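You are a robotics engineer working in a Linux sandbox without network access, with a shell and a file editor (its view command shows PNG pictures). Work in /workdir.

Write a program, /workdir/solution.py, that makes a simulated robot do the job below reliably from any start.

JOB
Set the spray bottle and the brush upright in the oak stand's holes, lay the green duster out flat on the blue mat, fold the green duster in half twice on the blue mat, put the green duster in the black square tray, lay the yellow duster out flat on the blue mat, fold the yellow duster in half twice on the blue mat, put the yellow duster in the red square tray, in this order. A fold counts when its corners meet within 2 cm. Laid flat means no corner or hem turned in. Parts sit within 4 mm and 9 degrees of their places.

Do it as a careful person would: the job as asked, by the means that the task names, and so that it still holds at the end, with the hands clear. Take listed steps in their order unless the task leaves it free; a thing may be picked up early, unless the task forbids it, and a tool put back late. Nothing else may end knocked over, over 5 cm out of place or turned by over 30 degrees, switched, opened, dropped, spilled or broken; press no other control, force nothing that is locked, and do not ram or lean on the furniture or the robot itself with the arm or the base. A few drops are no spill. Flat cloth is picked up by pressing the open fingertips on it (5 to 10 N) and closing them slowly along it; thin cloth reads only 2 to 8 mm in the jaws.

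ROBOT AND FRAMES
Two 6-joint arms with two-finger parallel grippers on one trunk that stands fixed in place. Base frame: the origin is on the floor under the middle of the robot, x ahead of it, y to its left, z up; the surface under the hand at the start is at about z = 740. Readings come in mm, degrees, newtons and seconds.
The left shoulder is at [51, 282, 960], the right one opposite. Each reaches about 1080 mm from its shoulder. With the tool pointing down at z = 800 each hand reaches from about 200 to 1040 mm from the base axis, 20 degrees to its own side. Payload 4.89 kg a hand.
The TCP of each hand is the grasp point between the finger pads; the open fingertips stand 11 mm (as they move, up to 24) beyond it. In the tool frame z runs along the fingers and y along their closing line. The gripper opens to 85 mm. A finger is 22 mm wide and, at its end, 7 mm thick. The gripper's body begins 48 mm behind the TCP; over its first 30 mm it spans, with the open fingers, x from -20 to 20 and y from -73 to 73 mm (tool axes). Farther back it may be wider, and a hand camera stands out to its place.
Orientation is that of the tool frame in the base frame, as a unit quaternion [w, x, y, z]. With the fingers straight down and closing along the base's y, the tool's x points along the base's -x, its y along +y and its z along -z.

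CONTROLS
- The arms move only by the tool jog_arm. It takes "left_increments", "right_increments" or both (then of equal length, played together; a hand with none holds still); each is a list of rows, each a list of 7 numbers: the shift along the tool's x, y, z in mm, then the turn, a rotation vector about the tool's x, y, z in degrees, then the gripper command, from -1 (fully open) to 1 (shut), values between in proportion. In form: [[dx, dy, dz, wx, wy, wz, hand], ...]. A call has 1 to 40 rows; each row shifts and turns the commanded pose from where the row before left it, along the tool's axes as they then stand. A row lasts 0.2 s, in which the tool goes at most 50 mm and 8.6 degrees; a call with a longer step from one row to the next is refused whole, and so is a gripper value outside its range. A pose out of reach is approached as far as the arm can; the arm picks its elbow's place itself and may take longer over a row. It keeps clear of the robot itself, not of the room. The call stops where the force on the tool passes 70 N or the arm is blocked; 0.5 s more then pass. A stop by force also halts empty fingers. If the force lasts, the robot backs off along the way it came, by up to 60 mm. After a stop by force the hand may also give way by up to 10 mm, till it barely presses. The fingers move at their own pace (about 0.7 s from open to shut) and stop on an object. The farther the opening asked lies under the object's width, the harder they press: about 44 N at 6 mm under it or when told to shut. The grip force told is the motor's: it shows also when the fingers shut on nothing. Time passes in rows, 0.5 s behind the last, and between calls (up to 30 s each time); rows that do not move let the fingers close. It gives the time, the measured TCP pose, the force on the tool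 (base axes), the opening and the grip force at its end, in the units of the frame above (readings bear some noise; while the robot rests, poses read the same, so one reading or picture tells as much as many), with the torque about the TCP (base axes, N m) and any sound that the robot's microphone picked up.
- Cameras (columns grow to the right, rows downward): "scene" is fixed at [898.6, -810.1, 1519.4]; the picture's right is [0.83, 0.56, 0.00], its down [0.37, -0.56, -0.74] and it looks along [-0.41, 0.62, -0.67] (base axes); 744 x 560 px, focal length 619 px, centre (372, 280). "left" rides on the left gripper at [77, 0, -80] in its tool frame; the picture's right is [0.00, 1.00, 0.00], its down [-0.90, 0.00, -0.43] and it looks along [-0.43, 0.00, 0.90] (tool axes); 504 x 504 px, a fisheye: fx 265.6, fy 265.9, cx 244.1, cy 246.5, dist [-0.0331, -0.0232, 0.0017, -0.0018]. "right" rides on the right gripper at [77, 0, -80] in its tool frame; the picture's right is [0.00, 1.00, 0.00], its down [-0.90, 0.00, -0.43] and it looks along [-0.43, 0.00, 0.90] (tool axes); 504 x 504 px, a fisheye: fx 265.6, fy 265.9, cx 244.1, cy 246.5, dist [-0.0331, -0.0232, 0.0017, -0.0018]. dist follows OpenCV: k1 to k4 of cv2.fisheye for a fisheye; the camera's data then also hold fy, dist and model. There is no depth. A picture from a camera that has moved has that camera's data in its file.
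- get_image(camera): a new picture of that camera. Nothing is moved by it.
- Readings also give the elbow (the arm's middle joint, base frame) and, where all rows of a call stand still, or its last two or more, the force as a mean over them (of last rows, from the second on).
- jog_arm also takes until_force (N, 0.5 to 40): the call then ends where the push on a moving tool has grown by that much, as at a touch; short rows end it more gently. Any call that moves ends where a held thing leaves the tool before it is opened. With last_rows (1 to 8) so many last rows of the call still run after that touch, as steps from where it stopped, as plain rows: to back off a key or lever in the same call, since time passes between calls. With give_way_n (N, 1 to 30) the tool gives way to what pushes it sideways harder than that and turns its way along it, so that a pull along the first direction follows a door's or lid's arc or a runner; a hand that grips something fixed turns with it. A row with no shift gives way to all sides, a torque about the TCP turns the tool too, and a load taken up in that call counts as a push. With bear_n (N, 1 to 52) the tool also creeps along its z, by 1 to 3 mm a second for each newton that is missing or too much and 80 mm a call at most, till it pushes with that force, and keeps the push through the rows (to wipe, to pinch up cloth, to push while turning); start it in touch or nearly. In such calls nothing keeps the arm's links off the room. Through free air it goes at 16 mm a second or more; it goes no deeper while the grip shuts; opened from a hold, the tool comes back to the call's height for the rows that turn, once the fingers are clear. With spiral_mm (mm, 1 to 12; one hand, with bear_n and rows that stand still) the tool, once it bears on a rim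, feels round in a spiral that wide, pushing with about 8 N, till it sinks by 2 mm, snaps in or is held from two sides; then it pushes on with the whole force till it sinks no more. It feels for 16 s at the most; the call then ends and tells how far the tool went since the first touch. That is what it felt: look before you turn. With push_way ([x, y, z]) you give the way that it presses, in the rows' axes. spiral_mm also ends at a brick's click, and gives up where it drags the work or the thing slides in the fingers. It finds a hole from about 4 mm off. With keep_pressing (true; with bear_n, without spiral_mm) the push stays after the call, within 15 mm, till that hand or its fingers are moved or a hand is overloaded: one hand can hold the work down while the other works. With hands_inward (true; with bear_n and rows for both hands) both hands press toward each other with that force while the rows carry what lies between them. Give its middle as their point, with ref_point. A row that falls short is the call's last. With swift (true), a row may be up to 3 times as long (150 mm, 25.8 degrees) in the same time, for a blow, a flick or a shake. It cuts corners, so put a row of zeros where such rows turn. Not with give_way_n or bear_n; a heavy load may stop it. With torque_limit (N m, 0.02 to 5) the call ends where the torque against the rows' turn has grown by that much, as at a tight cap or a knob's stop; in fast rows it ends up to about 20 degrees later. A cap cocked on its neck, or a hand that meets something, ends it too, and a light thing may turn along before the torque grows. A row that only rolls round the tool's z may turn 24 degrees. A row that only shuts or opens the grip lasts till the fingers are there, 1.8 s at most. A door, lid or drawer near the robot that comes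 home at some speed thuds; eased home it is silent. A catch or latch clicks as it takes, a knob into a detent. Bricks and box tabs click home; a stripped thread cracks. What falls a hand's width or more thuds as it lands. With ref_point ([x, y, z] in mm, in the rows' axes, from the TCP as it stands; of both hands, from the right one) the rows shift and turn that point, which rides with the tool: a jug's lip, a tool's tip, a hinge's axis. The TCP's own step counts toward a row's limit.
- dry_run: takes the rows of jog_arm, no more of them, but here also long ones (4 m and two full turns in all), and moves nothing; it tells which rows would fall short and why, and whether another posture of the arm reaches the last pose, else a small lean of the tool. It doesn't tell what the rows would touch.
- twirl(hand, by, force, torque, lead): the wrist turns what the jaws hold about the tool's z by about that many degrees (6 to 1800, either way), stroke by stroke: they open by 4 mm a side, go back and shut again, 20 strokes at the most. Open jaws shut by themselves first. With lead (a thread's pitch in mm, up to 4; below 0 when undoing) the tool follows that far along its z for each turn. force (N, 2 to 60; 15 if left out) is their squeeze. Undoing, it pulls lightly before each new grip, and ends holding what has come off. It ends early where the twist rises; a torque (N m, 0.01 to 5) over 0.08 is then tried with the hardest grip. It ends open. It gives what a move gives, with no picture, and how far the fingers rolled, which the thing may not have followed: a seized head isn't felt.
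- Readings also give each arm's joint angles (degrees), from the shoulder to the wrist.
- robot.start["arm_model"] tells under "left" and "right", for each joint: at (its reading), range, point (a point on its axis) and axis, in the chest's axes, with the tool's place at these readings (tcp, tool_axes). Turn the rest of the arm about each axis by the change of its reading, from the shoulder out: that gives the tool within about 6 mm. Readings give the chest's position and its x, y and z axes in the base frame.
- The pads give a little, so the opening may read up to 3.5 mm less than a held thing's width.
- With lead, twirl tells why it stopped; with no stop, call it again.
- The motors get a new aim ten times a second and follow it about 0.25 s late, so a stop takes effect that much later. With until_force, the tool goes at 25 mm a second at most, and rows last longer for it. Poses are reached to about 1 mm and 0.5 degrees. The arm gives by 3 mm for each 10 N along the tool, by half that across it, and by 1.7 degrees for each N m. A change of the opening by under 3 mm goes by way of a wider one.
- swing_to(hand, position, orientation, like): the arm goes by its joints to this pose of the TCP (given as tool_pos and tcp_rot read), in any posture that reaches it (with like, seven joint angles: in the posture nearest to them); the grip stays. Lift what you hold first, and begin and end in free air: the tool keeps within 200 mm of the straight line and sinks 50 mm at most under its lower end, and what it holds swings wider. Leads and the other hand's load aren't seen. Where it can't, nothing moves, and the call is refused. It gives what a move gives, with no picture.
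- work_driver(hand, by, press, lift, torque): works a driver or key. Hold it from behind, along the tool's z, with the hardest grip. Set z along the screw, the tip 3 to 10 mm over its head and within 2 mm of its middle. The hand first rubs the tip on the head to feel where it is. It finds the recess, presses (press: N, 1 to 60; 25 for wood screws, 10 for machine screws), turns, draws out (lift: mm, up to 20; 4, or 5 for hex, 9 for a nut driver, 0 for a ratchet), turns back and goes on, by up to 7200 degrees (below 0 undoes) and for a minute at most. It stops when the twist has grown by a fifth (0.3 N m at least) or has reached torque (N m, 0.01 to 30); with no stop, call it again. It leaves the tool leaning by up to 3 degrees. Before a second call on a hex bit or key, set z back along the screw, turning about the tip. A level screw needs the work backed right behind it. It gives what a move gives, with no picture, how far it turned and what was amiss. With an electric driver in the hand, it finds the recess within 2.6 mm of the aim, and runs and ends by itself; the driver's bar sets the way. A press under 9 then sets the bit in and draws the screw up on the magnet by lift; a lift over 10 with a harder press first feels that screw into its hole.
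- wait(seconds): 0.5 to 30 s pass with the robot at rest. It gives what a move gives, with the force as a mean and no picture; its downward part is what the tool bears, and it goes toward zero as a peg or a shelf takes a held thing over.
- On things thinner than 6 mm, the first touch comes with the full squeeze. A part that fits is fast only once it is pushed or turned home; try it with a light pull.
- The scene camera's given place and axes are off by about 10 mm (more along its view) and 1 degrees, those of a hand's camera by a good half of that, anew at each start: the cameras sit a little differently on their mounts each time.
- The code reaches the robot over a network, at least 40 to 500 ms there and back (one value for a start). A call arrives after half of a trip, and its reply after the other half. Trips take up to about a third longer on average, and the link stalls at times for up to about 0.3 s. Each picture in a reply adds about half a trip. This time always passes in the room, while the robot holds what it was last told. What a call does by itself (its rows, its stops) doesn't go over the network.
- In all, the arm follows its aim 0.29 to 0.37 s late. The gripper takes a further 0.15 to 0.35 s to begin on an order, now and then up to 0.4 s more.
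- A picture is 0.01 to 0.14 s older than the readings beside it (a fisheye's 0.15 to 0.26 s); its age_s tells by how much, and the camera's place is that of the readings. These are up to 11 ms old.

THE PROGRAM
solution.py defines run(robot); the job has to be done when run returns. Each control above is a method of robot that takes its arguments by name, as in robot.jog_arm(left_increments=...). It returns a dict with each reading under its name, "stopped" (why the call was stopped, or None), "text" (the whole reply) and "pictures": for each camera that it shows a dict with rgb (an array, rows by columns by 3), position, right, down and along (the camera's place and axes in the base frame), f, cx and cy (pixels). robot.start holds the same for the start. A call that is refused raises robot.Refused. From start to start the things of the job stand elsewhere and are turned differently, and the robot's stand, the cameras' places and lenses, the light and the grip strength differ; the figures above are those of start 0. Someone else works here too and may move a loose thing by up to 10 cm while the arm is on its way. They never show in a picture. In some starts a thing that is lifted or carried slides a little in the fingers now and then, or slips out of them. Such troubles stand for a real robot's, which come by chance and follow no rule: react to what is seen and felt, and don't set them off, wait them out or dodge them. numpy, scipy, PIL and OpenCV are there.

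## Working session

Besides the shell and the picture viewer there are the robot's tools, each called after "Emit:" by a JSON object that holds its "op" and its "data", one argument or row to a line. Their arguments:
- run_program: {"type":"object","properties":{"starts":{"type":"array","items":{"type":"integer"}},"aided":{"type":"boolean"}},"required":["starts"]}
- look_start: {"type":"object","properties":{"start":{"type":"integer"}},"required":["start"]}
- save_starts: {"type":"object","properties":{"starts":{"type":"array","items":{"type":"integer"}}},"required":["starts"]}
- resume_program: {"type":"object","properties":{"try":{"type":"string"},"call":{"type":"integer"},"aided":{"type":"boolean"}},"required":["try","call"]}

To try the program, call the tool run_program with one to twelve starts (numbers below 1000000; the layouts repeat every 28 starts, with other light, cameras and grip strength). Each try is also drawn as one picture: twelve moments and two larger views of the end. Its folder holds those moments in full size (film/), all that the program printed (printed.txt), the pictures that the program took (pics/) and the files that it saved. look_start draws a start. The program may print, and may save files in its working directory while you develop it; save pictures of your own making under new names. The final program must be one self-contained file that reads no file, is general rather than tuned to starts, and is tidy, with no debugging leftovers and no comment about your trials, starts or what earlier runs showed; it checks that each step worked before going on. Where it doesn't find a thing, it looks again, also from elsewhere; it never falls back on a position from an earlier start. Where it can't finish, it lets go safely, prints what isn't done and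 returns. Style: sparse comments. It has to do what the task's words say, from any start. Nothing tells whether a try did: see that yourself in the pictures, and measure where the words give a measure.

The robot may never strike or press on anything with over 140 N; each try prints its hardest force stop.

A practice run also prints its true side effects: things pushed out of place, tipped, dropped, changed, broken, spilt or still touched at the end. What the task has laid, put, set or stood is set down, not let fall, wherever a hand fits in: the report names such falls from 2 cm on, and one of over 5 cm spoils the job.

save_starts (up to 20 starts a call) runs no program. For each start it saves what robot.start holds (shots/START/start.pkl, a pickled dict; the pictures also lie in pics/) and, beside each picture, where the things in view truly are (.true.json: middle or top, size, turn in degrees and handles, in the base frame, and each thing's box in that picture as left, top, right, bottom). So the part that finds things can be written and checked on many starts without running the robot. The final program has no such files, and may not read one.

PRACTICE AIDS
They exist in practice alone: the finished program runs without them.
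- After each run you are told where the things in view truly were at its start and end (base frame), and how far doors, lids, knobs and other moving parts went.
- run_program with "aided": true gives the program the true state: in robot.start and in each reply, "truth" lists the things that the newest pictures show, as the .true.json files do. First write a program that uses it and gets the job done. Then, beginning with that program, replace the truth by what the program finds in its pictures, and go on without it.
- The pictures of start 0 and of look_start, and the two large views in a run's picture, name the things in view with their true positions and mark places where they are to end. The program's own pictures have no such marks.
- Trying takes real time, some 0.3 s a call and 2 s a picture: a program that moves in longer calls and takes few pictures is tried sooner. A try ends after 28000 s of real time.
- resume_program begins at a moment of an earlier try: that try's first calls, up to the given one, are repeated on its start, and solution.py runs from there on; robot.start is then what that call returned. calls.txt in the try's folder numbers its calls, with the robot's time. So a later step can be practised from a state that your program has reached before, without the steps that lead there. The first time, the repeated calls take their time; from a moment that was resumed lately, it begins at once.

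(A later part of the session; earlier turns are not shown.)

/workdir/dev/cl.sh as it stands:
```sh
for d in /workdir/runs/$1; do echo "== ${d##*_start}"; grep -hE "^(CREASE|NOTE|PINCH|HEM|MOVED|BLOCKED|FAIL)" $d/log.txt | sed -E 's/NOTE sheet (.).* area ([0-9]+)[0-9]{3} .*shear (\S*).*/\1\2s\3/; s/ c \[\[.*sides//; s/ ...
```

Emit:
{"op": "run_program", "data": {
  "starts": [38,39,40,41,42,43,44,45]
}}

```text
start 38: the program ran to its end; ended at 776 s after 334 calls; force stops 0; side effects: none; picture: runs/036_start38/film.png
truly, at the start (base frame, mm): oak stand middle [687.0, -433.0, 756.0], turned -69.0 degrees; spray bottle middle [936.0, -482.0, 790.0], turned -53.0 degrees; dusting brush middle [867.0, -495.0, 780.0], turned 107.0 degrees; green duster middle [659.0, 361.0, 751.0]; blue mat top [785.0, 45.0, 742.0], turned -90.0 degrees; duster tray black top [654.0, -237.0, 744.0], turned -93.0 degrees; yellow duster middle [937.0, 402.0, 753.0]; duster tray red top [863.0, -284.0, 744.0], turned -78.0 degrees
truly, at the end (base frame, mm): oak stand middle [687.0, -433.0, 756.0], turned -69.0 degrees; spray bottle middle [678.0, -412.0, 798.0], turned -75.0 degrees; dusting brush middle [697.0, -459.0, 788.0], turned 49.0 degrees; green duster middle [646.0, -234.0, 757.0]; blue mat top [785.0, 45.0, 742.0], turned -90.0 degrees; duster tray black top [654.0, -237.0, 744.0], turned -93.0 degrees; yellow duster middle [863.0, -284.0, 757.0]; duster tray red top [863.0, -284.0, 744.0], turned -78.0 degrees

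start 39: the program ran to its end; ended at 516 s after 275 calls; force stops 0; side effects: none; picture: runs/036_start39/film.png
truly, at the start (base frame, mm): oak stand middle [729.0, -476.0, 756.0], turned 117.0 degrees; spray bottle middle [560.0, -429.0, 790.0], turned -120.0 degrees; dusting brush middle [627.0, -462.0, 780.0], turned 83.0 degrees; green duster middle [578.0, 353.0, 751.0]; blue mat top [685.0, 45.0, 742.0], turned -90.0 degrees; duster tray black top [586.0, -242.0, 744.0], turned -92.0 degrees; yellow duster middle [827.0, 439.0, 753.0]; duster tray red top [781.0, -253.0, 744.0], turned -86.0 degrees; square tray middle [781.0, -253.0, 750.0], turned -86.0 degrees; square tray middle [586.0, -242.0, 750.0], turned -92.0 degrees
truly, at the end (base frame, mm): oak stand middle [728.0, -477.0, 756.0], turned 117.0 degrees; spray bottle middle [738.0, -499.0, 798.0], turned -125.0 degrees; dusting brush middle [714.0, -452.0, 788.0], turned 34.0 degrees; green duster middle [595.0, -239.0, 757.0]; blue mat top [685.0, 45.0, 742.0], turned -90.0 degrees; duster tray black top [586.0, -242.0, 744.0], turned -92.0 degrees; yellow duster middle [780.0, -250.0, 758.0]; duster tray red top [781.0, -253.0, 744.0], turned -86.0 degrees; square tray middle [586.0, -242.0, 750.0], turned -92.0 degrees

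start 40: the program ran to its end; ended at 613 s after 325 calls; force stops 0; side effects: none; picture: runs/036_start40/film.png
truly, at the start (base frame, mm): oak stand middle [897.0, -408.0, 756.0], turned 159.0 degrees; spray bottle middle [737.0, -453.0, 790.0], turned -26.0 degrees; dusting brush middle [661.0, -470.0, 780.0], turned 59.0 degrees; green duster middle [615.0, 381.0, 751.0]; blue mat top [735.0, 45.0, 742.0], turned -90.0 degrees; duster tray black top [616.0, -261.0, 744.0], turned -87.0 degrees; yellow duster middle [874.0, 402.0, 753.0]; duster tray red top [870.0, -240.0, 744.0], turned -78.0 degrees; square tray middle [616.0, -261.0, 750.0], turned -87.0 degrees; square tray middle [870.0, -240.0, 750.0], turned -78.0 degrees
truly, at the end (base frame, mm): oak stand middle [898.0, -408.0, 756.0], turned 159.0 degrees; spray bottle middle [921.0, -416.0, 798.0], turned -24.0 degrees; dusting brush middle [871.0, -399.0, 788.0], turned 55.0 degrees; green duster middle [615.0, -258.0, 758.0]; blue mat top [735.0, 45.0, 742.0], turned -90.0 degrees; duster tray black top [616.0, -261.0, 744.0], turned -87.0 degrees; yellow duster middle [872.0, -236.0, 759.0]; duster tray red top [869.0, -240.0, 744.0], turned -78.0 degrees; square tray middle [616.0, -261.0, 750.0], turned -87.0 degrees

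start 41: the program ran to its end; ended at 515 s after 270 calls; force stops 0; side effects: none; picture: runs/036_start41/film.png
truly, at the start (base frame, mm): oak stand middle [979.0, -520.0, 756.0], turned 66.0 degrees; spray bottle middle [811.0, -515.0, 790.0], turned 94.0 degrees; dusting brush middle [734.0, -461.0, 780.0], turned -69.0 degrees; green duster middle [716.0, 314.0, 751.0]; blue mat top [835.0, -5.0, 742.0], turned -90.0 degrees; duster tray black top [726.0, -300.0, 744.0], turned -95.0 degrees; yellow duster middle [982.0, 350.0, 753.0]; duster tray red top [955.0, -321.0, 744.0], turned -77.0 degrees; square tray middle [726.0, -300.0, 750.0], turned -95.0 degrees
truly, at the end (base frame, mm): oak stand middle [979.0, -520.0, 756.0], turned 66.0 degrees; spray bottle middle [968.0, -542.0, 798.0], turned 92.0 degrees; dusting brush middle [991.0, -495.0, 788.0], turned -20.0 degrees; green duster middle [734.0, -297.0, 759.0]; blue mat top [835.0, -5.0, 742.0], turned -90.0 degrees; duster tray black top [726.0, -300.0, 744.0], turned -95.0 degrees; yellow duster middle [960.0, -315.0, 759.0]; duster tray red top [955.0, -321.0, 744.0], turned -77.0 degrees

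start 42: the program ran to its end; ended at 572 s after 307 calls; force stops 0; side effects: none; picture: runs/036_start42/film.png
truly, at the start (base frame, mm): oak stand middle [619.0, -449.0, 756.0], turned 133.0 degrees; spray bottle middle [473.0, -461.0, 790.0], turned -116.0 degrees; dusting brush middle [468.0, -389.0, 780.0], turned 56.0 degrees; green duster middle [513.0, 365.0, 751.0]; blue mat top [635.0, 45.0, 742.0], turned -90.0 degrees; duster tray black top [540.0, -229.0, 744.0], turned -90.0 degrees; yellow duster middle [780.0, 429.0, 753.0]; duster tray red top [760.0, -260.0, 744.0], turned -103.0 degrees; square tray middle [760.0, -260.0, 750.0], turned -103.0 degrees; square tray middle [540.0, -229.0, 750.0], turned -90.0 degrees
truly, at the end (base frame, mm): oak stand middle [618.0, -450.0, 756.0], turned 132.0 degrees; spray bottle middle [633.0, -468.0, 798.0], turned -74.0 degrees; dusting brush middle [600.0, -430.0, 788.0], turned 11.0 degrees; green duster middle [532.0, -229.0, 757.0]; blue mat top [635.0, 45.0, 742.0], turned -90.0 degrees; duster tray black top [540.0, -230.0, 744.0], turned -90.0 degrees; yellow duster middle [769.0, -258.0, 760.0]; duster tray red top [760.0, -260.0, 744.0], turned -103.0 degrees; square tray middle [540.0, -230.0, 750.0], turned -90.0 degrees

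start 43: the program ran to its end; ended at 525 s after 271 calls; force stops 0; side effects: none; picture: runs/036_start43/film.png
truly, at the start (base frame, mm): oak stand middle [844.0, -474.0, 756.0], turned -24.0 degrees; spray bottle middle [530.0, -463.0, 790.0], turned 12.0 degrees; dusting brush middle [616.0, -480.0, 780.0], turned 95.0 degrees; green duster middle [623.0, 338.0, 751.0]; blue mat top [735.0, -5.0, 742.0], turned -90.0 degrees; duster tray black top [617.0, -329.0, 744.0], turned -92.0 degrees; yellow duster middle [895.0, 297.0, 753.0]; duster tray red top [855.0, -305.0, 744.0], turned -96.0 degrees; square tray middle [617.0, -329.0, 750.0], turned -92.0 degrees; square tray middle [855.0, -305.0, 750.0], turned -96.0 degrees
truly, at the end (base frame, mm): oak stand middle [842.0, -474.0, 756.0], turned -23.0 degrees; spray bottle middle [819.0, -464.0, 798.0], turned 10.0 degrees; dusting brush middle [868.0, -486.0, 788.0], turned 86.0 degrees; green duster middle [616.0, -329.0, 758.0]; blue mat top [735.0, -5.0, 742.0], turned -90.0 degrees; duster tray black top [617.0, -329.0, 744.0], turned -92.0 degrees; yellow duster middle [858.0, -304.0, 757.0]; duster tray red top [854.0, -305.0, 744.0], turned -96.0 degrees; square tray middle [617.0, -329.0, 750.0], turned -92.0 degrees

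start 44: the program ran to its end; ended at 515 s after 278 calls; force stops 0; side effects: none; picture: runs/036_start44/film.png
truly, at the start (base frame, mm): oak stand middle [777.0, -433.0, 756.0], turned -39.0 degrees; spray bottle middle [510.0, -463.0, 790.0], turned 140.0 degrees; dusting brush middle [622.0, -493.0, 780.0], turned 128.0 degrees; green duster middle [568.0, 398.0, 751.0]; blue mat top [685.0, 45.0, 742.0], turned -90.0 degrees; duster tray black top [575.0, -248.0, 744.0], turned -81.0 degrees; yellow duster middle [864.0, 416.0, 753.0]; duster tray red top [803.0, -265.0, 744.0], turned -83.0 degrees; square tray middle [575.0, -248.0, 750.0], turned -81.0 degrees; square tray middle [803.0, -265.0, 750.0], turned -83.0 degrees
truly, at the end (base frame, mm): oak stand middle [777.0, -433.0, 756.0], turned -38.0 degrees; spray bottle middle [759.0, -420.0, 798.0], turned 146.0 degrees; dusting brush middle [799.0, -451.0, 788.0], turned 102.0 degrees; green duster middle [578.0, -245.0, 758.0]; blue mat top [685.0, 45.0, 742.0], turned -90.0 degrees; duster tray black top [575.0, -248.0, 744.0], turned -81.0 degrees; yellow duster middle [805.0, -262.0, 759.0]; duster tray red top [803.0, -265.0, 744.0], turned -83.0 degrees; square tray middle [575.0, -248.0, 750.0], turned -81.0 degrees

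start 45: the program ran to its end; ended at 650 s after 301 calls; force stops 0; side effects: none; picture: runs/036_start45/film.png
truly, at the start (base frame, mm): oak stand middle [716.0, -435.0, 756.0], turned 93.0 degrees; spray bottle middle [530.0, -473.0, 790.0], turned -49.0 degrees; dusting brush middle [637.0, -410.0, 780.0], turned 148.0 degrees; green duster middle [569.0, 412.0, 751.0]; blue mat top [685.0, 45.0, 742.0], turned -90.0 degrees; duster tray black top [573.0, -245.0, 744.0], turned -81.0 degrees; yellow duster middle [836.0, 399.0, 753.0]; duster tray red top [780.0, -235.0, 744.0], turned -90.0 degrees; square tray middle [573.0, -245.0, 750.0], turned -81.0 degrees; square tray middle [780.0, -235.0, 750.0], turned -90.0 degrees
truly, at the end (base frame, mm): oak stand middle [716.0, -435.0, 756.0], turned 93.0 degrees; spray bottle middle [717.0, -460.0, 798.0], turned -47.0 degrees; dusting brush middle [713.0, -407.0, 788.0], turned 68.0 degrees; green duster middle [569.0, -244.0, 761.0]; blue mat top [685.0, 45.0, 742.0], turned -90.0 degrees; duster tray black top [573.0, -245.0, 744.0], turned -81.0 degrees; yellow duster middle [784.0, -230.0, 758.0]; duster tray red top [780.0, -235.0, 744.0], turned -90.0 degrees; square tray middle [573.0, -245.0, 750.0], turned -81.0 degrees
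```

```bash
cd /workdir/dev && sh cl.sh '036*' | head -150
```

```text
== 38
g48s-2|MOVED|g49s-3|p[5.3,6.3]|g64s-3|p[4.8,5.3]|g66s-1|p[4.0,3.8]|e0.0 [-6 -2] [0.6 -1.3]|fold1 [121 266 129 260] A331 |p[7.1]|e0.0 [-6] [3.7]|e2.2 [-4] [-4.2]|e0.5 [-5] [-2.4]|fold2 [126 135 132 130] A173 |pushed [126 134 129 125] A169 |p[10.2] stow [131 138 139 125] A181 
y45s-11|p[8.5]|y63s-1|p[5.2,2.9]|y65s-3|p[4.9,4.5]|e0.0 [-3 -5] [3.5 5.4]|e4.5 [-4 -4] [0.5 3.4]|fold1 [127 269 127 257] A327 |p[6.5]|e0.0 [-4] [5]|e3.0 [-4] [-6]|e0.6 [-5] [-3.2]|fold2 [128 132 133 130] A171 |pushed [128 132 132 127] A170 |pushed [127 132 131 126] A169 |p[9.2] stow [127 134 134 128] A176 
== 39
g49s-2|p[5.5,3.9]|g66s-2|p[4.0,4.1]|e0.0 [-4 -4] [4.5 -0.5]|fold1 [121 267 131 255] A334 |p[8.1]|e0.0 [-3] [-2.3]|fold2 [129 134 131 133] A172 |pushed [129 134 129 127] A170 |p[9.1] stow [129 139 136 131] A181 
y45s-11|p[5.6]|y61s-0|p[3.6,5.4]|y65s-7|p[4.4,2.0]|e0.0 [-5 -1] [1.5 8.2]|e4.9 [-5 -1] [-0.5 3.7]|fold1 [127 270 128 262] A330 |p[7.4]|e0.0 [-7] [5.6]|e3.4 [-5] [-8.9]|e-0.2 [-7] [2.7]|fold2 [125 135 132 131] A174 |pushed [131 135 131 117] A171 |p[12.4] stow [125 135 133 127] A175 
== 40
g49s-3|MOVED|g49s-3|p[5.1,4.5]|g65s-5|p[4.8,3.8]|g66s-3|p[6.1,3.5]|e0.0 [-7 -7] [-0.5 -2.6]|fold1 [128 267 127 261] A332 |p[6.0]|e0.0 [-4] [5]|e3.0 [-3] [2]|fold2 [125 136 129 135] A177 |pushed [120 136 129 126] A171 |p[12.1] stow [127 139 135 133] A188 
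y45s-9|p[5.3]|y62s-1|p[3.1,3.0]|y65s-5|p[3.9,3.4]|e0.0 [-5 0] [5.3 -inf]|fold1 [245 248 247 251] A630 |y65s-6|p[3.1,5.4]|e0.0 [-1 1] [3.5 6.4]|e5.0 [-1 0] [0.5 2.9]|fold1 [127 269 127 255] A329 |p[6.1]|e0.0 [-3] [6.9]|e4.1 [-2] [0.9]|fold2 [126 132 133 132] A174 |pushed [126 132 132 127] A172 |p[9.7] stow [132 136 133 121] A174 
== 41
g48s-1|p[5.4,4.7]|g65s-1|p[2.8,3.3]|e0.0 [-9 0] [-1.1 -2.4]|fold1 [125 266 127 258] A330 |p[8.3]|e0.0 [-4] [-6.5]|e-3.9 [-3] [-2.9]|fold2 [127 135 133 133] A173 |pushed [126 135 133 126] A171 |p[10.2] stow [130 139 136 126] A183 
y46s-13|p[4.7]|y62s-2|p[4.9,3.6]|y65s-3|p[4.7,4.7]|e0.0 [1 -2] [-1 0.5]|fold1 [127 268 126 256] A328 |p[7.9]|e0.0 [-2] [4]|e2.4 [-2] [-4.3]|e0.7 [-2] [-0]|fold2 [127 132 133 130] A172 |pushed [131 132 132 118] A169 |p[10.6] stow [129 137 135 121] A175 
== 42
g49s-3|p[6.0,6.0]|g66s-2|p[3.4,3.6]|e0.0 [-7 -5] [2.4 -1.4]|fold1 [126 268 128 257] A331 |p[7.5]|e0.0 [-4] [8.9]|e5.4 [-4] [-3.1]|fold2 [131 127 129 131] A168 |pushed [130 128 126 124] A165 |p[10.7] stow [132 131 133 131] A179 
y45s-12|MOVED|y45s-12|p[6.3,5.9]|y53s11|p[5.1,2.7]|y65s5|p[4.9,5.6]|y65s-6|p[4.8,3.6]|e0.0 [-3 -2] [-2.5 -0.8]|fold1 [126 265 127 256] A333 |p[6.0]|e0.0 [-2] [8.5]|e5.1 [-2] [4.1]|e6.7 [-2] [3.1]|fold2 [134 135 133 122] A179 |pushed [134 134 132 117] A175 |p[9.2] stow [136 135 134 115] A178 
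== 43
g48s-3|p[6.4,6.5]|g65s-3|p[4.9,4.8]|e0.0 [-7 -2] [2.5 -1.4]|fold1 [124 267 128 255] A329 |p[7.9]|e0.0 [-3] [1.7]|fold2 [121 135 130 131] A171 |pushed [120 135 129 121] A165 |p[11.7] stow [127 138 136 124] A181 
y45s-12|MOVED|y45s-12|p[5.4,5.5]|y64s-7|p[4.5,4.7]|e0.0 [-1 -2] [3.2 8.7]|e6.0 [-1 1] [0.5 5.1]|fold1 [125 268 127 257] A327 |p[7.7]|e0.0 [-4] [-1.9]|fold2 [127 131 132 127] A170 |pushed [126 131 129 123] A167 |p[10.1] stow [130 133 132 125] A175 
== 44
g49s-3|p[4.2,6.1]|g66s-2|p[6.3,2.9]|e0.0 [-11 3] [8.4 8.9]|e8.7 [-9 0] [0.5 5.3]|fold1 [127 269 127 255] A329 |p[8.0]|e0.0 [-1] [5.1]|e3.0 [-1] [-3.6]|fold2 [127 136 133 132] A174 |pushed [128 135 133 127] A173 |p[11.2] stow [133 140 137 124] A182 
y46s-9|p[8.0]|y62s-1|p[2.7,8.1]|y65s-5|p[7.0,3.5]|e0.0 [-6 -4] [4.5 6.9]|e5.7 [-5 -2] [0.5 1.5]|fold1 [127 269 127 257] A329 |p[8.5]|e0.0 [-4] [4.9]|e2.9 [-3] [-4.3]|e1.2 [-3] [-2.1]|fold2 [128 131 133 129] A171 |pushed [123 130 131 125] A169 |p[10.1] stow [133 135 133 119] A173 
== 45
g49s-2|MOVED|g49s-3|p[3.9,7.3]|g65s-2|p[1.9,5.6]|fold1 [246 250 242 252] A627 |g65s-1|p[2.7,5.6]|e0.0 [-1 1] [5.8 -2.9]|fold1 [123 267 128 256] A334 |p[7.3]|e0.0 [-4] [-2]|fold2 [126 132 120 135] A170 |pushed [122 131 115 125] A161 |p[14.9] stow [129 133 123 130] A178 
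y45s-9|p[3.4]|y63s-2|p[6.5,7.7]|y65s-4|p[5.4,2.5]|e0.0 [2 -5] [-0 4.5]|e2.2 [2 -6] [0.5 2.5]|fold1 [120 267 127 258] A327 |p[8.8]|e0.0 [-3] [5.9]|e3.5 [-2] [-5]|e1.6 [-2] [-0.9]|fold2 [128 132 134 130] A173 |pushed [133 132 132 118] A171 |p[11.1] stow [136 137 134 119] A177 
```

```bash
cd /workdir/dev && python3 o2.py '036*'; wc -l p*.py dbg.py m_all.py; cat mk.sh par.py m_all.py dbg.py
```

```text
  106 p1_base.py
  319 p2_vision.py
  105 p3_motion.py
  303 p4_items.py
  465 p5_cloth.py
   34 p6_run.py
    6 par.py
   76 dbg.py
    2 m_all.py
 1416 total
cd /workdir/dev; cat p1_base.py par.py p2_vision.py p3_motion.py p4_items.py p5_cloth.py p6_run.py dbg.py $1 > ../solution.py; python3 -c "exec(open(\"../solution.py\").read())"; date

P = dict(w=36, d=26, w1=30, d1=19.5, in1=19, short1=19, skew1=2, bias=6.5, arc1=102.5, tilt1=30, rise1=7, gap=30, span1=130.5, gain1=1.0, tol1=2,
         in2=50, w2=39, d2=28, t2=10, f2=9, least2=4, short2=7, pull2=2, z2=770, arc2=94.5, tilt2=48, rise2=0, span2=142, gain2=0.6, tol2=3,
         k2=1.5, from_end=55, back3=-11,
         lay3=((88, 875, 40), (85, 845, 40), (52, 803, 40), (24, 774, 38), (0, 752, 35)))


def setup(robot): P.update(oblique=2)

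# ---- development hooks
import pickle, json, sys
np.set_printoptions(precision=1, suppress=True, linewidth=200)
LOG = []; TRUTH = {}
def log(*a):
    LOG.append(' '.join(str(x) for x in a)); open('log.txt', 'a').write(LOG[-1] + '\n')
class Spy:
    def __init__(s, r): s.r = r; s.start = r.start; s.Refused = r.Refused; s.n = 0; s.note(r.start)
    def note(s, r):
        tr = r.get('truth')
        if tr:
            for t in (tr['things'] if isinstance(tr, dict) else tr): TRUTH[t['name']] = t
    def where(s):
        f = sys._getframe(2); o = []
        while f and len(o) < 4 and f.f_code.co_name != 'run':
            if f.f_code.co_name not in ('move', 'moved', 'go', 'look', 'looked', '<genexpr>'): o.append(f'{f.f_code.co_name}:{f.f_lineno}')
            f = f.f_back
        return '<'.join(o)
    def jog_arm(s, **k):
        s.n += 1; r = s.r.jog_arm(**k); o = {a: b for a, b in k.items() if 'increments' not in a}
        log(f'#{s.n} t={r["t"]}', s.where(), o or '', *[f'| {h[0]} {r[h+"_tool_pos"]} F{r[h+"_ft_force"]} w{r[h+"_grip_width"]}' for h in HANDS if h + '_increments' in k], (r['stopped'] or '')[:90],
            ' ~ ' + r['text'][:300].replace('\n', ' / ') if 'spiral_mm' in k else '', *['SOUND ' + l for l in r['text'].split('\n') if 'sound' in l.lower() or 'heard' in l.lower()])
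        return r
    def wait(s, **k):
        s.n += 1; return s.r.wait(**k)
    def get_image(s, camera):
        s.n += 1; r = s.r.get_image(camera=camera); s.note(r); log(f"#{s.n} PIC", camera, s.where()); return r
_look = Arms.look
def looked(self, hand):
    v = _look(self, hand)
    pic = {k: x for k, x in v.pic.items() if k != 'rgb'}
    pickle.dump(dict(pic=pic, mount=self.mount[hand], tint=self.tint[hand], pose=self.pose(hand), w=self.width(hand), truth=dict(TRUTH), hand=hand, where=self.robot.where()), open(f'v{self.robot.n:03d}.pkl', 'wb'))
    return v
Arms.look = looked
def tr(n):
    t = TRUTH.get(n)
    return t and {k: t[k] for k in ('centre', 'top', 'yaw', 'tilt', 'foot_top_z', 'corners', 'top_z') if k in t}

_move = Arms.move
def moved(self, plans, step=48.0, **o):
    last = {}
    for h, ws in plans.items():
        p = self.aim[h][0]
        for w in ws: p = p if w[0] is None else np.asarray(w[0], float)
        last[h] = p
    r = _move(self, plans, step, **o)
    if not o: open('err.txt', 'a').write(''.join(f'{self.robot.n} {h[0]} {self.pose(h)[0] - last[h]} {rotvec(self.pose(h)[1] @ self.aim[h][1].T)}\n' for h in plans))
    return r
Arms.move = moved

def note(tag, colour, s=None):
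    t = TRUTH.get(colour + ' duster', {})
    log('NOTE', tag, colour, *([] if s is None else ['c', s.corners.round().astype(int).tolist(), 'sides', s.sides, 'size', s.size, 'area', int(s.area), 'dent %.1f blunt %.0f shear %.0f' % (s.dent, s.blunt, s.shear)]), t.get('top_z'))
def peek(arms, hand, xy, yaw, tag, z=755, back=105, high=95):
    """oblique close-up of xy, the camera looking along yaw"""
    lens = at(xy - toward(yaw) * back, z + high + 45)
    arms.rise([hand], 870)
    v = arms.look_from(hand, lens, yaw, 0, 85); log('PEEK', tag, arms.robot.n, xy, yaw)

KEYS = {0: [498, 258, 1070], 1: [687, 356, 1018], 2: [520, 210, 1025], 3: [602, 321, 1046], 4: [530, 182, 1063], 5: [543, 139, 1068], 6: [684, 311, 1006], 7: [608, 314, 1041], 8: [527, 190, 1035], 9: [531, 179, 1083], 10: [614, 211, 1086], 11: [610, 207, 1018], 12: [613, 237, 1084], 13: [536, 166, 1078], 14: [526, 193, 1077], 15: [588, 254, 1006], 16: [703, 371, 1052], 17: [550, 238, 1028], 18: [520, 210, 1075], 19: [596, 175, 993], 20: [572, 211, 1006], 21: [650, 272, 1075], 22: [574, 274, 1075], 23: [536, 163, 996], 24: [504, 246, 1064], 25: [625, 281, 1020], 26: [582, 212, 1088], 27: [654, 349, 1090]}
def which(robot): return min(KEYS, key=lambda i: dist(KEYS[i], robot.start['left_tool_pos']))
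def both(arms, tag):
    for h in HANDS: arms.look(h); log('SHOT', tag, h)

SHOTS = []
def shot(arms, hands, tag):
    if SHOTS:
        for h in hands: arms.look(h); log('SHOT', tag, h, arms.width(h))

def above(arms, xy, tag, yaw=0, obl=1):
    arms.rise(['right'], 870); arms.look_from('right', at(xy, 900), 0, 0, 85)
    log('TOP', tag, json.dumps([np.round(xy).tolist()]))
    if obl and P.get('oblique') == 1:
        d = toward(yaw + 35)
        arms.look_from('right', at(xy - d * 105, 868), yaw + 35, 10, 85); log('OBL', tag, json.dumps([np.round(xy).tolist()]))
```

View /workdir/v/m.png

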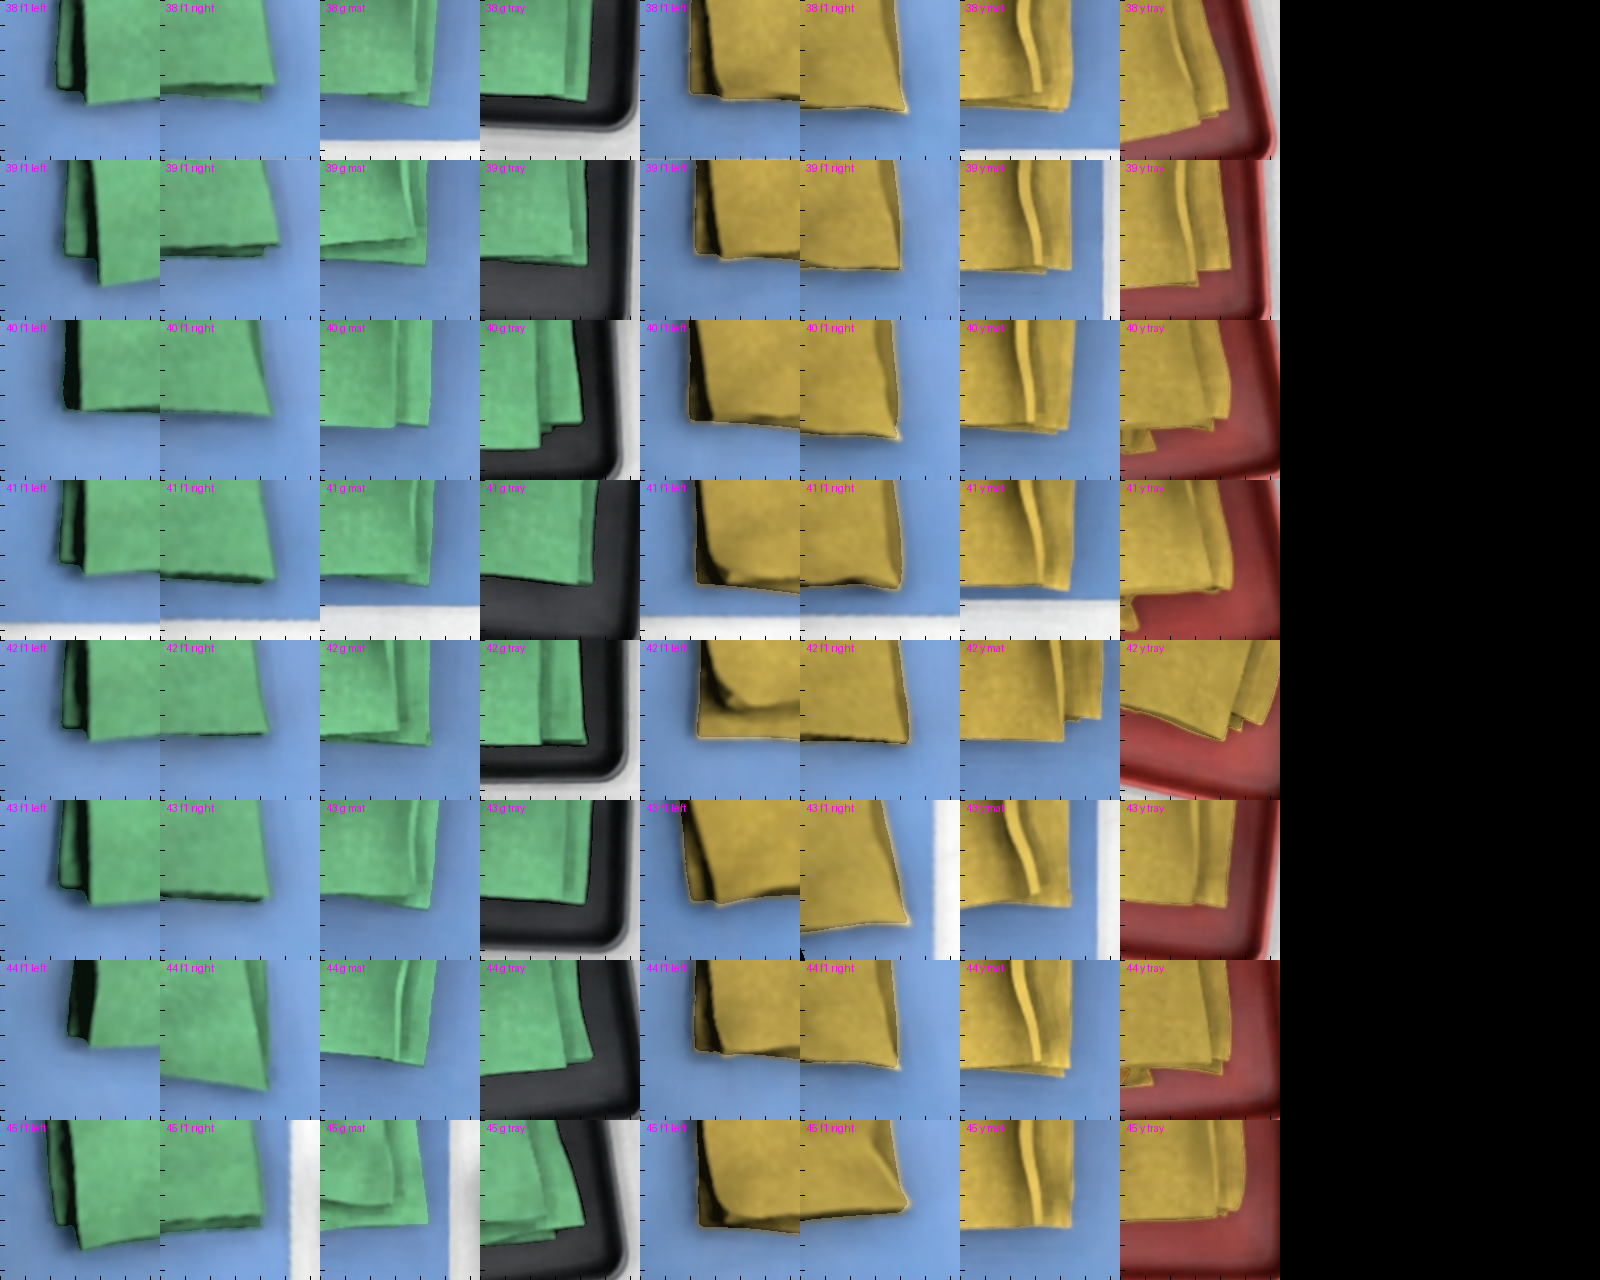

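```bash
cd /workdir/dev && cat p1_base.py p2_vision.py
```

```text
"""Seats the spray bottle and the brush, then lays out, folds and stows both dusters."""
from functools import lru_cache

import cv2
import numpy as np
from scipy.optimize import least_squares
from scipy.spatial.transform import Rotation

TABLE, MAT, HOLE_FLOOR, TRAY_RIM, STAND_TOP = 740.0, 742.0, 748.0, 760.0, 772.0
ITEMS = {  # sizes are radii; "hole" is the hole's place along the stand
    "spray bottle": dict(colour="teal", height=100.0, top=99.0, crown=9.0, body=16.0, grip=66.0, hole=24.0, bore=17.3),
    "brush": dict(colour="brown", height=81.0, top=78.0, crown=14.0, body=14.5, grip=57.0, hole=-28.0, bore=13.3),
}
TRAYS = {"green": "black", "yellow": "red"}
HANDS = ("left", "right")
SIDE = {"left": 1, "right": -1}
LENS = np.array([77.0, 0.0, -80.0])
PARK = {"left": np.array([430.0, 400.0, 1000.0]), "right": np.array([400.0, -520.0, 1000.0])}
STRETCH = 798.0
WALL = 600.0  # the side wall, from the mat's middle
UP = np.array([0.0, 0.0, 1.0])


class Unfinished(Exception):
    pass


# ---------------------------------------------------------------- geometry

def unit(v):
    v = np.asarray(v, float)
    return v / (np.linalg.norm(v) + 1e-12)


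def dist(a, b):
    return float(np.linalg.norm(np.subtract(a, b)))


def heading(v):
    return float(np.degrees(np.arctan2(v[1], v[0])))


def toward(a):
    return np.array([np.cos(np.radians(a)), np.sin(np.radians(a))])


def perp(v):
    return np.array([-v[1], v[0]])


def wrap(a, period=360):
    return (a + period / 2) % period - period / 2


def at(xy, z):
    return np.array([xy[0], xy[1], z], float)


def turn(v):
    return Rotation.from_rotvec(np.asarray(v, float), degrees=True).as_matrix()


def rotvec(R):
    return Rotation.from_matrix(R).as_rotvec(degrees=True)


def down(yaw=0.0):
    return turn([0, 0, yaw]) @ np.diag([-1.0, 1.0, -1.0])


def lean(R, way, angle):
    """Tilts the fingers toward a level direction."""
    return turn(np.array([way[1], -way[0], 0.0]) * angle) @ R


def tip(width):
    """How far the fingertips stand beyond the TCP."""
    return float(np.interp(width, [0, 20, 35, 50, 70, 85], [24, 23.7, 22.5, 20.3, 16, 11]))


@lru_cache
def gripper_parts(width, margin=0):
    """Points over the pads, links, body, camera and rear box, in the tool's frame."""
    def block(x, y, z):
        axes = [np.linspace(min(a) - margin, max(a) + margin, 4) for a in (x, y, z)]
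        return np.stack(np.meshgrid(*axes), -1).reshape(-1, 3)

    w, end = width / 2, tip(width)
    parts = [block((-11, 11), (s * w, s * (w + 12)), (end - 38, end)) for s in (1, -1)]
    parts += [block((-18, 18), (s * w, s * (w + 28)), (-48, end - 38)) for s in (1, -1)]
    return parts + [block((-20, 20), (-73, 73), (-78, -48)), block((55, 100), (-22, 22), (-110, -70)),
                    block((-75, 40), (-40, 40), (-130, -85))]


def posture(hand, p, R):
    """The arm's stretch (817 is straight) and the place of its first wrist joint."""
    s = SIDE[hand]
    base = np.array([60.0, 420.0 * s, 960.0])
    centre = p - 242 * R[:, 2]
    d = centre - base
    a = np.arctan2(d[1], d[0]) + s * np.arcsin(min(1.0, 133.5 / np.hypot(d[0], d[1])))
    ahead, across = np.array([np.cos(a), np.sin(a), 0]), np.array([-np.sin(a), np.cos(a), 0])
    wrist = centre - 100 * unit(np.cross(R[:, 2], across)) + s * 127 * across
    return float(np.hypot((wrist - base) @ ahead, wrist[2] - base[2])), wrist


# ------------------------------------------------------------------ vision

COLOURS = {  # hue from, hue to, least saturation, least value
    "blue": (203, 232, 0.30, 0.25), "green": (105, 168, 0.22, 0.08), "yellow": (36.5, 62, 0.42, 0.12),
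    "red": (345, 372, 0.42, 0.15), "oak": (18, 38, 0.27, 0.15), "teal": (172, 203, 0.27, 0.20),
}


class View:
    """One hand-camera picture with its pose, corrected for the camera's seat on its mount."""

    def __init__(self, pic, mount, tint=None):
        self.pic = pic
        self.place(mount)
        rgb = cv2.GaussianBlur(pic["rgb"].astype(np.float32), (0, 0), 0.7)
        rows, cols = np.indices(rgb.shape[:2])
        self.clear = (np.hypot(cols - pic["cx"], rows - pic["cy"]) < 250)
        if tint is None:
            low = rgb.min(2)
            tint = np.median(rgb[low >= np.percentile(low, 92)], 0)
        self.tint = tint / tint.mean()
        rgb /= self.tint
        self.rgb = (rgb / np.percentile(rgb.min(2), 96)).astype(np.float32)

    def place(self, mount):
        axes = np.column_stack([self.pic[k] for k in ("right", "down", "along")])
        self.pos = np.asarray(self.pic["position"], float) + axes @ mount[:3]
        self.axes = axes @ turn(mount[3:])

    def hide(self, p, R, width):
        """Marks the gripper's own image as unseen."""
        hidden = np.zeros(self.clear.shape, np.uint8)
        for part in gripper_parts(width, 3)[:5]:
            hull = cv2.convexHull(np.int32(self.pixel(p + part @ R.T)))
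            cv2.fillConvexPoly(hidden, hull, 1)
        self.clear &= hidden == 0

    def bend(self, a):
        k = self.pic["dist"]
        return a * (1 + a**2 * (k[0] + a**2 * (k[1] + a**2 * (k[2] + a**2 * k[3]))))

    def pixel(self, points):
        c = (np.asarray(points, float) - self.pos) @ self.axes
        r = np.hypot(c[..., 0], c[..., 1]) + 1e-9
        k = self.bend(np.minimum(np.arctan2(r, c[..., 2]), 1.4)) / r
        p = self.pic
        return np.stack([p["cx"] + p["f"] * k * c[..., 0], p["cy"] + p["fy"] * k * c[..., 1]], -1)

    def rays(self, uv):
        """Directions in the camera's own axes."""
        p, uv = self.pic, np.asarray(uv, float)
        x, y = (uv[..., 0] - p["cx"]) / p["f"], (uv[..., 1] - p["cy"]) / p["fy"]
        r = np.hypot(x, y) + 1e-9
        angles = np.linspace(0, 1.4, 400)
        a = np.interp(r, self.bend(angles), angles)
        return np.stack([np.sin(a) * x / r, np.sin(a) * y / r, np.cos(a)], -1)

    def hit(self, rays, z):
        d = rays @ self.axes.T
        return self.pos[:2] + d[..., :2] * ((z - self.pos[2]) / np.minimum(d[..., 2], -1e-3))[..., None]

    def sample(self, points, image=None):
        uv = self.pixel(points).astype(np.float32)
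        flat = uv.reshape(-1, uv.shape[-2], 2)
        out = cv2.remap(self.rgb if image is None else image, flat[..., 0], flat[..., 1], cv2.INTER_LINEAR)
        return out.reshape(uv.shape[:-1] + out.shape[2:])


def hsv(rgb):
    return np.moveaxis(cv2.cvtColor(np.ascontiguousarray(rgb, np.float32), cv2.COLOR_RGB2HSV), -1, 0)


def coloured(rgb, name):
    h, s, v = hsv(rgb)
    if name == "black":
        return (v > 0.02) & (v < 0.55) & ((s < 0.25) | (v < 0.2))
    if name == "brown":
        return (h > 5) & (h < 42) & (s > 0.13) & (s < 0.36) & (v > 0.15) & (v < 0.62)
    if name == "dull":
        return (rgb[..., 0] > rgb[..., 2] - 0.01) & (s < 0.36) & (v > 0.15) & (v < 0.58)
    h0, h1, s0, v0 = COLOURS[name]
    return ((h - h0) % 360 < h1 - h0) & (s > s0) & (v > v0)


def disc(r):
    return cv2.getStructuringElement(cv2.MORPH_ELLIPSE, (2 * int(r) + 1,) * 2)


def tidy(mask, gaps=1, specks=1):
    m = cv2.morphologyEx(mask.astype(np.uint8), cv2.MORPH_CLOSE, disc(gaps))
    return cv2.morphologyEx(m, cv2.MORPH_OPEN, disc(specks))


def outlines(mask):
    """Outer contours as (column, row) arrays, the largest first."""
    found = cv2.findContours(mask.astype(np.uint8), cv2.RETR_EXTERNAL, cv2.CHAIN_APPROX_NONE)[0]
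    return [c[:, 0] for c in sorted(found, key=cv2.contourArea, reverse=True)]


def mat_rim(view):
    """Rays to the mat's edge, where it borders on the bare table."""
    rgb = cv2.resize(view.rgb, None, fx=2, fy=2, interpolation=cv2.INTER_LINEAR)
    _, s, v = hsv(rgb)
    blue = tidy(coloured(rgb, "blue"), 2, 4) > 0
    if blue.sum() < 20000:
        return np.zeros((0, 3))
    edge = tidy((cv2.dilate(blue.astype(np.uint8), disc(4)) > 0) & (s > 0.55 * np.median(s[blue])), 1, 1)
    other = (v < 0.45) | ((s > 0.3) & ~coloured(rgb, "blue"))
    other = cv2.dilate(tidy(other, 1, 2), disc(10))
    c = outlines(edge)[0][::4]
    c = c[(other[c[:, 1], c[:, 0]] == 0) & (c.min(1) > 8) & (c.max(1) < len(rgb) - 8)]
    uv = (c - 0.5) / 2
    return view.rays(uv[view.clear[uv[:, 1].astype(int), uv[:, 0].astype(int)]])


def calibrate(views):
    """Fits both cameras' mounts and the mat's rectangle to the mat's edges in all views."""
    rims = [(h, v, mat_rim(v)) for h in HANDS for v in views[h]]
    rims = [r for r in rims if len(r[2]) > 60]
    if any(sum(h == g for g, _, _ in rims) < 2 for h in HANDS):
        return None
    (x, y), size, yaw = cv2.minAreaRect(np.float32(np.vstack([v.hit(r, MAT) for _, v, r in rims])))
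    if abs(wrap(yaw, 180)) > 45:
        size = size[::-1]

    def misfit(q):
        u = toward(q[14])
        out = [q[:12] / np.tile([6, 6, 6, 0.7, 0.7, 0.7], 2)]
        for h, v, rays in rims:
            v.place(q[:6] if h == "left" else q[6:12])
            p = v.hit(rays, MAT)
            d = p - q[12:14]
            off = np.maximum(abs(d @ u) - q[15], abs(d @ perp(u)) - q[16])
            height = v.pos[2] - MAT
            out.append(off * 150 * height / (height**2 + ((p - v.pos[:2])**2).sum(1)))
        return np.concatenate(out)

    q = np.r_[np.zeros(12), x, y, wrap(yaw, 90), np.divide(size, 2) - 6]
    for scale in (3.0, 0.4):
        fit = least_squares(misfit, q, loss="soft_l1", f_scale=scale, max_nfev=25)
        q = fit.x
    misfit(q)
    if np.median(abs(fit.fun)) > 0.5:
        return None
    return {"left": q[:6], "right": q[6:12]}, q[12:14], q[15:17], np.median(abs(fit.fun))


class Chart:
    """A view redrawn as a plan of one level: columns run along x, rows along y."""

    def __init__(self, view, centre, reach, z, step=1.0):
        self.step, self.origin = step, np.asarray(centre[:2], float) - reach
        marks = np.arange(0, 2 * reach + step, step)
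        self.xy = self.origin + np.stack(np.meshgrid(marks, marks), -1)
        points = np.dstack([self.xy, np.full(self.xy.shape[:2], z)])
        self.seen = view.sample(points, view.clear.astype(np.float32)) > 0.99
        self.rgb = view.sample(points) * self.seen[..., None]

    def place(self, cells):
        return self.origin + np.asarray(cells) * self.step

    def mask(self, name):
        return coloured(self.rgb, name)

    def shapes(self, mask):
        return [self.place(c) for c in outlines(mask)]


def table_front(view, mat_edge):
    """Where the bright table ends in front of the mat, or nan."""
    chart = Chart(view, mat_edge, 120, TABLE)
    shade = np.where(chart.seen, chart.rgb.min(2), np.nan)[40:-40, :116]
    rises = np.nan_to_num(shade[:, 3:] - shade[:, :-3]).mean(0)
    return chart.origin[0] + np.argmax(rises) + 1.5 if rises.max() > 0.08 else np.nan


def box_distance(p, a, b):
    return np.maximum(abs(p[..., 0]) - a, abs(p[..., 1]) - b)


def stand_distance(p):
    d = box_distance(p, 55, 30)
    for item in ITEMS.values():
        d = np.maximum(d, item["bore"] - np.hypot(p[..., 0] - item["hole"], p[..., 1]))
    return d


def local(points, centre, yaw):
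    u = toward(yaw)
    return (points - centre) @ np.column_stack([u, perp(u)])


def match(chart, mask, shape, reach, period):
    """Centre, yaw and score of a flat shape, given by its signed distance, in a mask."""
    k = int(round(2.5 / chart.step))
    small = cv2.blur(np.float32(mask) - 0.5 * chart.seen, (k, k))[::k, ::k] * 2
    n = int(reach / (k * chart.step))
    marks = np.arange(-n, n + 1) * k * chart.step
    grid = np.stack(np.meshgrid(marks, marks), -1)
    small = np.pad(small, n).astype(np.float32)
    best = (-1e9,)
    for yaw in np.arange(0, period, 5.0):
        d = shape(local(grid, 0, yaw))
        pattern = np.float32(np.clip(-d / 2, -1, 1) * (d < 12))
        _, score, _, cell = cv2.minMaxLoc(cv2.matchTemplate(small, pattern, cv2.TM_CCORR) / abs(pattern).sum())
        best = max(best, (score, yaw, cell))
    score, yaw, cell = best
    q = np.r_[chart.place(np.multiply(cell, k)), yaw, 0]
    if score > 0.3:
        cells = np.vstack(cv2.findContours(np.uint8(mask), cv2.RETR_LIST, cv2.CHAIN_APPROX_NONE)[0])[:, 0]
        inside = cv2.erode(np.uint8(chart.seen), disc(2), borderValue=0)[cells[:, 1], cells[:, 0]] > 0
        edge = chart.place(cells[inside])
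        for near in (5.0, 2.5):
            edge = edge[abs(shape(local(edge, q[:2], q[2]))) < near]
            if len(edge) < 40:
                return q[:2], q[2], 0.0
            q = least_squares(lambda q: shape(local(edge, q[:2], q[2])) - q[3], q, loss="cauchy", f_scale=near / 5).x
    return q[:2], q[2], score


def find_stand(view, near, reach):
    chart = Chart(view, near, reach, STAND_TOP, 0.5 if reach < 200 else 1.25)
    oak = tidy(chart.mask("oak"), 1, 2) > 0
    if oak.sum() * chart.step**2 < 1200:
        return None
    warmth = chart.rgb[..., 0] - chart.rgb[..., 2]
    face = tidy(oak & (warmth > 0.68 * np.percentile(warmth[oak], 70)), 1, 1)
    centre, yaw, score = match(chart, face, stand_distance, 76, 360)
    return (centre, yaw) if score > 0.45 else None


def find_tray(view, colour, near, reach, front, behind=None):
    chart = Chart(view, near, reach, TRAY_RIM, 1.25)
    chart.rgb[chart.xy[..., 0] < front] = 1
    if behind:
        chart.seen &= cv2.dilate(tidy(chart.mask(behind), 2, 2), disc(3)) == 0
    mask = (tidy(chart.mask(colour), 3, 3) > 0) & chart.seen
    centre, yaw, score = match(chart, mask, lambda p: box_distance(p, 85, 85), 135, 90)
    return (centre, wrap(yaw, 90)) if score > (0.4 if behind else 0.78) else None


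def find_tops(view, item, near, reach, z):
    """Places of an upright item's round top, supposed at height z, the likeliest first."""
    r = item["crown"]
    chart = Chart(view, near, reach, z, 0.4 if reach < 100 else 1.0)
    mask = tidy(chart.mask(item["colour"]), 1, 0.55 * r / chart.step)
    if item["colour"] == "brown":
        mask |= cv2.dilate(mask, disc(3 / chart.step)) & chart.mask("dull")
    found = []
    for rim in chart.shapes(mask):
        size = cv2.contourArea(np.float32(rim)) / (np.pi * r * r)
        if not 0.55 < size < 3.2:
            continue
        away = rim.mean(0) - view.pos[:2]
        slant = np.linalg.norm(away) / (view.pos[2] - z)
        away = unit(away)
        c = rim.mean(0) + away * (((rim - rim.mean(0)) @ away).max() - r)
        arc = rim[(rim - c) @ away > (-0.1 * r if slant > 0.1 else -3 * r)]
        fit = least_squares(lambda q: np.r_[np.linalg.norm(arc - q[:2], axis=1) - q[2], 3 * (q[2] - r)],
                            np.r_[c, r], loss="soft_l1", f_scale=0.5)
        flaw = np.mean(abs(fit.fun)) + abs(fit.x[2] - r) / 2
        if flaw < 1.6:
            found.append((flaw, fit.x[:2]))
    return [c for _, c in sorted(found, key=lambda f: f[0])]


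class Sheet:
    """A duster's outline; its corners run near right, far right, far left, near left."""

    def __init__(self, rim, whole):
        self.rim, self.whole = rim, whole
        m = cv2.moments(np.float32(rim))
        self.area, self.centre = m["m00"], np.array([m["m10"], m["m01"]]) / m["m00"]
        middle, size, yaw = cv2.minAreaRect(np.float32(rim))
        self.middle = np.array(middle)
        self.size = np.array(size if abs(wrap(yaw, 180)) <= 45 else size[::-1])
        self.yaw = wrap(yaw, 90)
        flat = local(rim, self.middle, self.yaw)
        diagonals = np.array([[-1, -1], [1, -1], [1, 1], [-1, 1]])
        scores = flat @ diagonals.T
        self.corners = np.array([rim[s > s.max() - 0.8].mean(0) for s in scores.T])
        self.near = [rim[s > s.max() - 1.5].mean(0) for s in (flat @ [-2.5, -1], flat @ [-2.5, 1])]
        self.sides = np.linalg.norm(np.roll(self.corners, -1, 0) - self.corners, axis=1)
        a, b, c, d = self.corners
        self.shear = (b + c - a - d) @ unit(d - a + c - b) / 2
        quad = np.float32(self.corners)
        self.dent = max(cv2.pointPolygonTest(quad, tuple(map(float, p)), True) for p in rim[::4])
        self.blunt = max(np.ptp(flat[s > s.max() - 11] @ unit(perp(d))) for s, d in zip(scores.T, diagonals))

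    def hem(self, near, inward):
        """Where a finger coming that way meets the outline near a point."""
        d = self.rim - near
        met = (d @ inward)[(abs(d @ perp(inward)) < 10) & (abs(d @ inward) < 45)]
        return near + inward * (np.median(met) if len(met) else 0), inward

    def inward(self, p):
        return unit(self.rim[np.linalg.norm(self.rim - p, axis=1) < 40].mean(0) - p)

    def polygon(self):
        """The corners of the outline's hull, anticlockwise."""
        return cv2.approxPolyDP(cv2.convexHull(np.float32(self.rim)), 7, True)[:, 0].astype(float)

    def has_left(self, view, colour, p, z):
        """Tells whether a close view shows the outline round a point somewhere else."""
        chart = Chart(view, p, 50, z)
        known = cv2.fillPoly(np.zeros(chart.seen.shape, np.uint8), [np.int32(self.rim - chart.origin)], 1)
        return cv2.erode(np.uint8((known != tidy(chart.mask(colour), 2, 2)) & chart.seen), disc(8)).sum() > 60


def find_sheet(view, colour, near, reach, z):
    chart = Chart(view, near, reach, z)
    mask = tidy(chart.mask(colour), 2, 2)
    found = outlines(mask)
    if not found or cv2.contourArea(found[0]) < 4000:
        return None
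    seen = cv2.erode(np.uint8(chart.seen), disc(2), borderValue=0)
    return Sheet(chart.place(found[0]), bool(seen[found[0][:, 1], found[0][:, 0]].all()))
```

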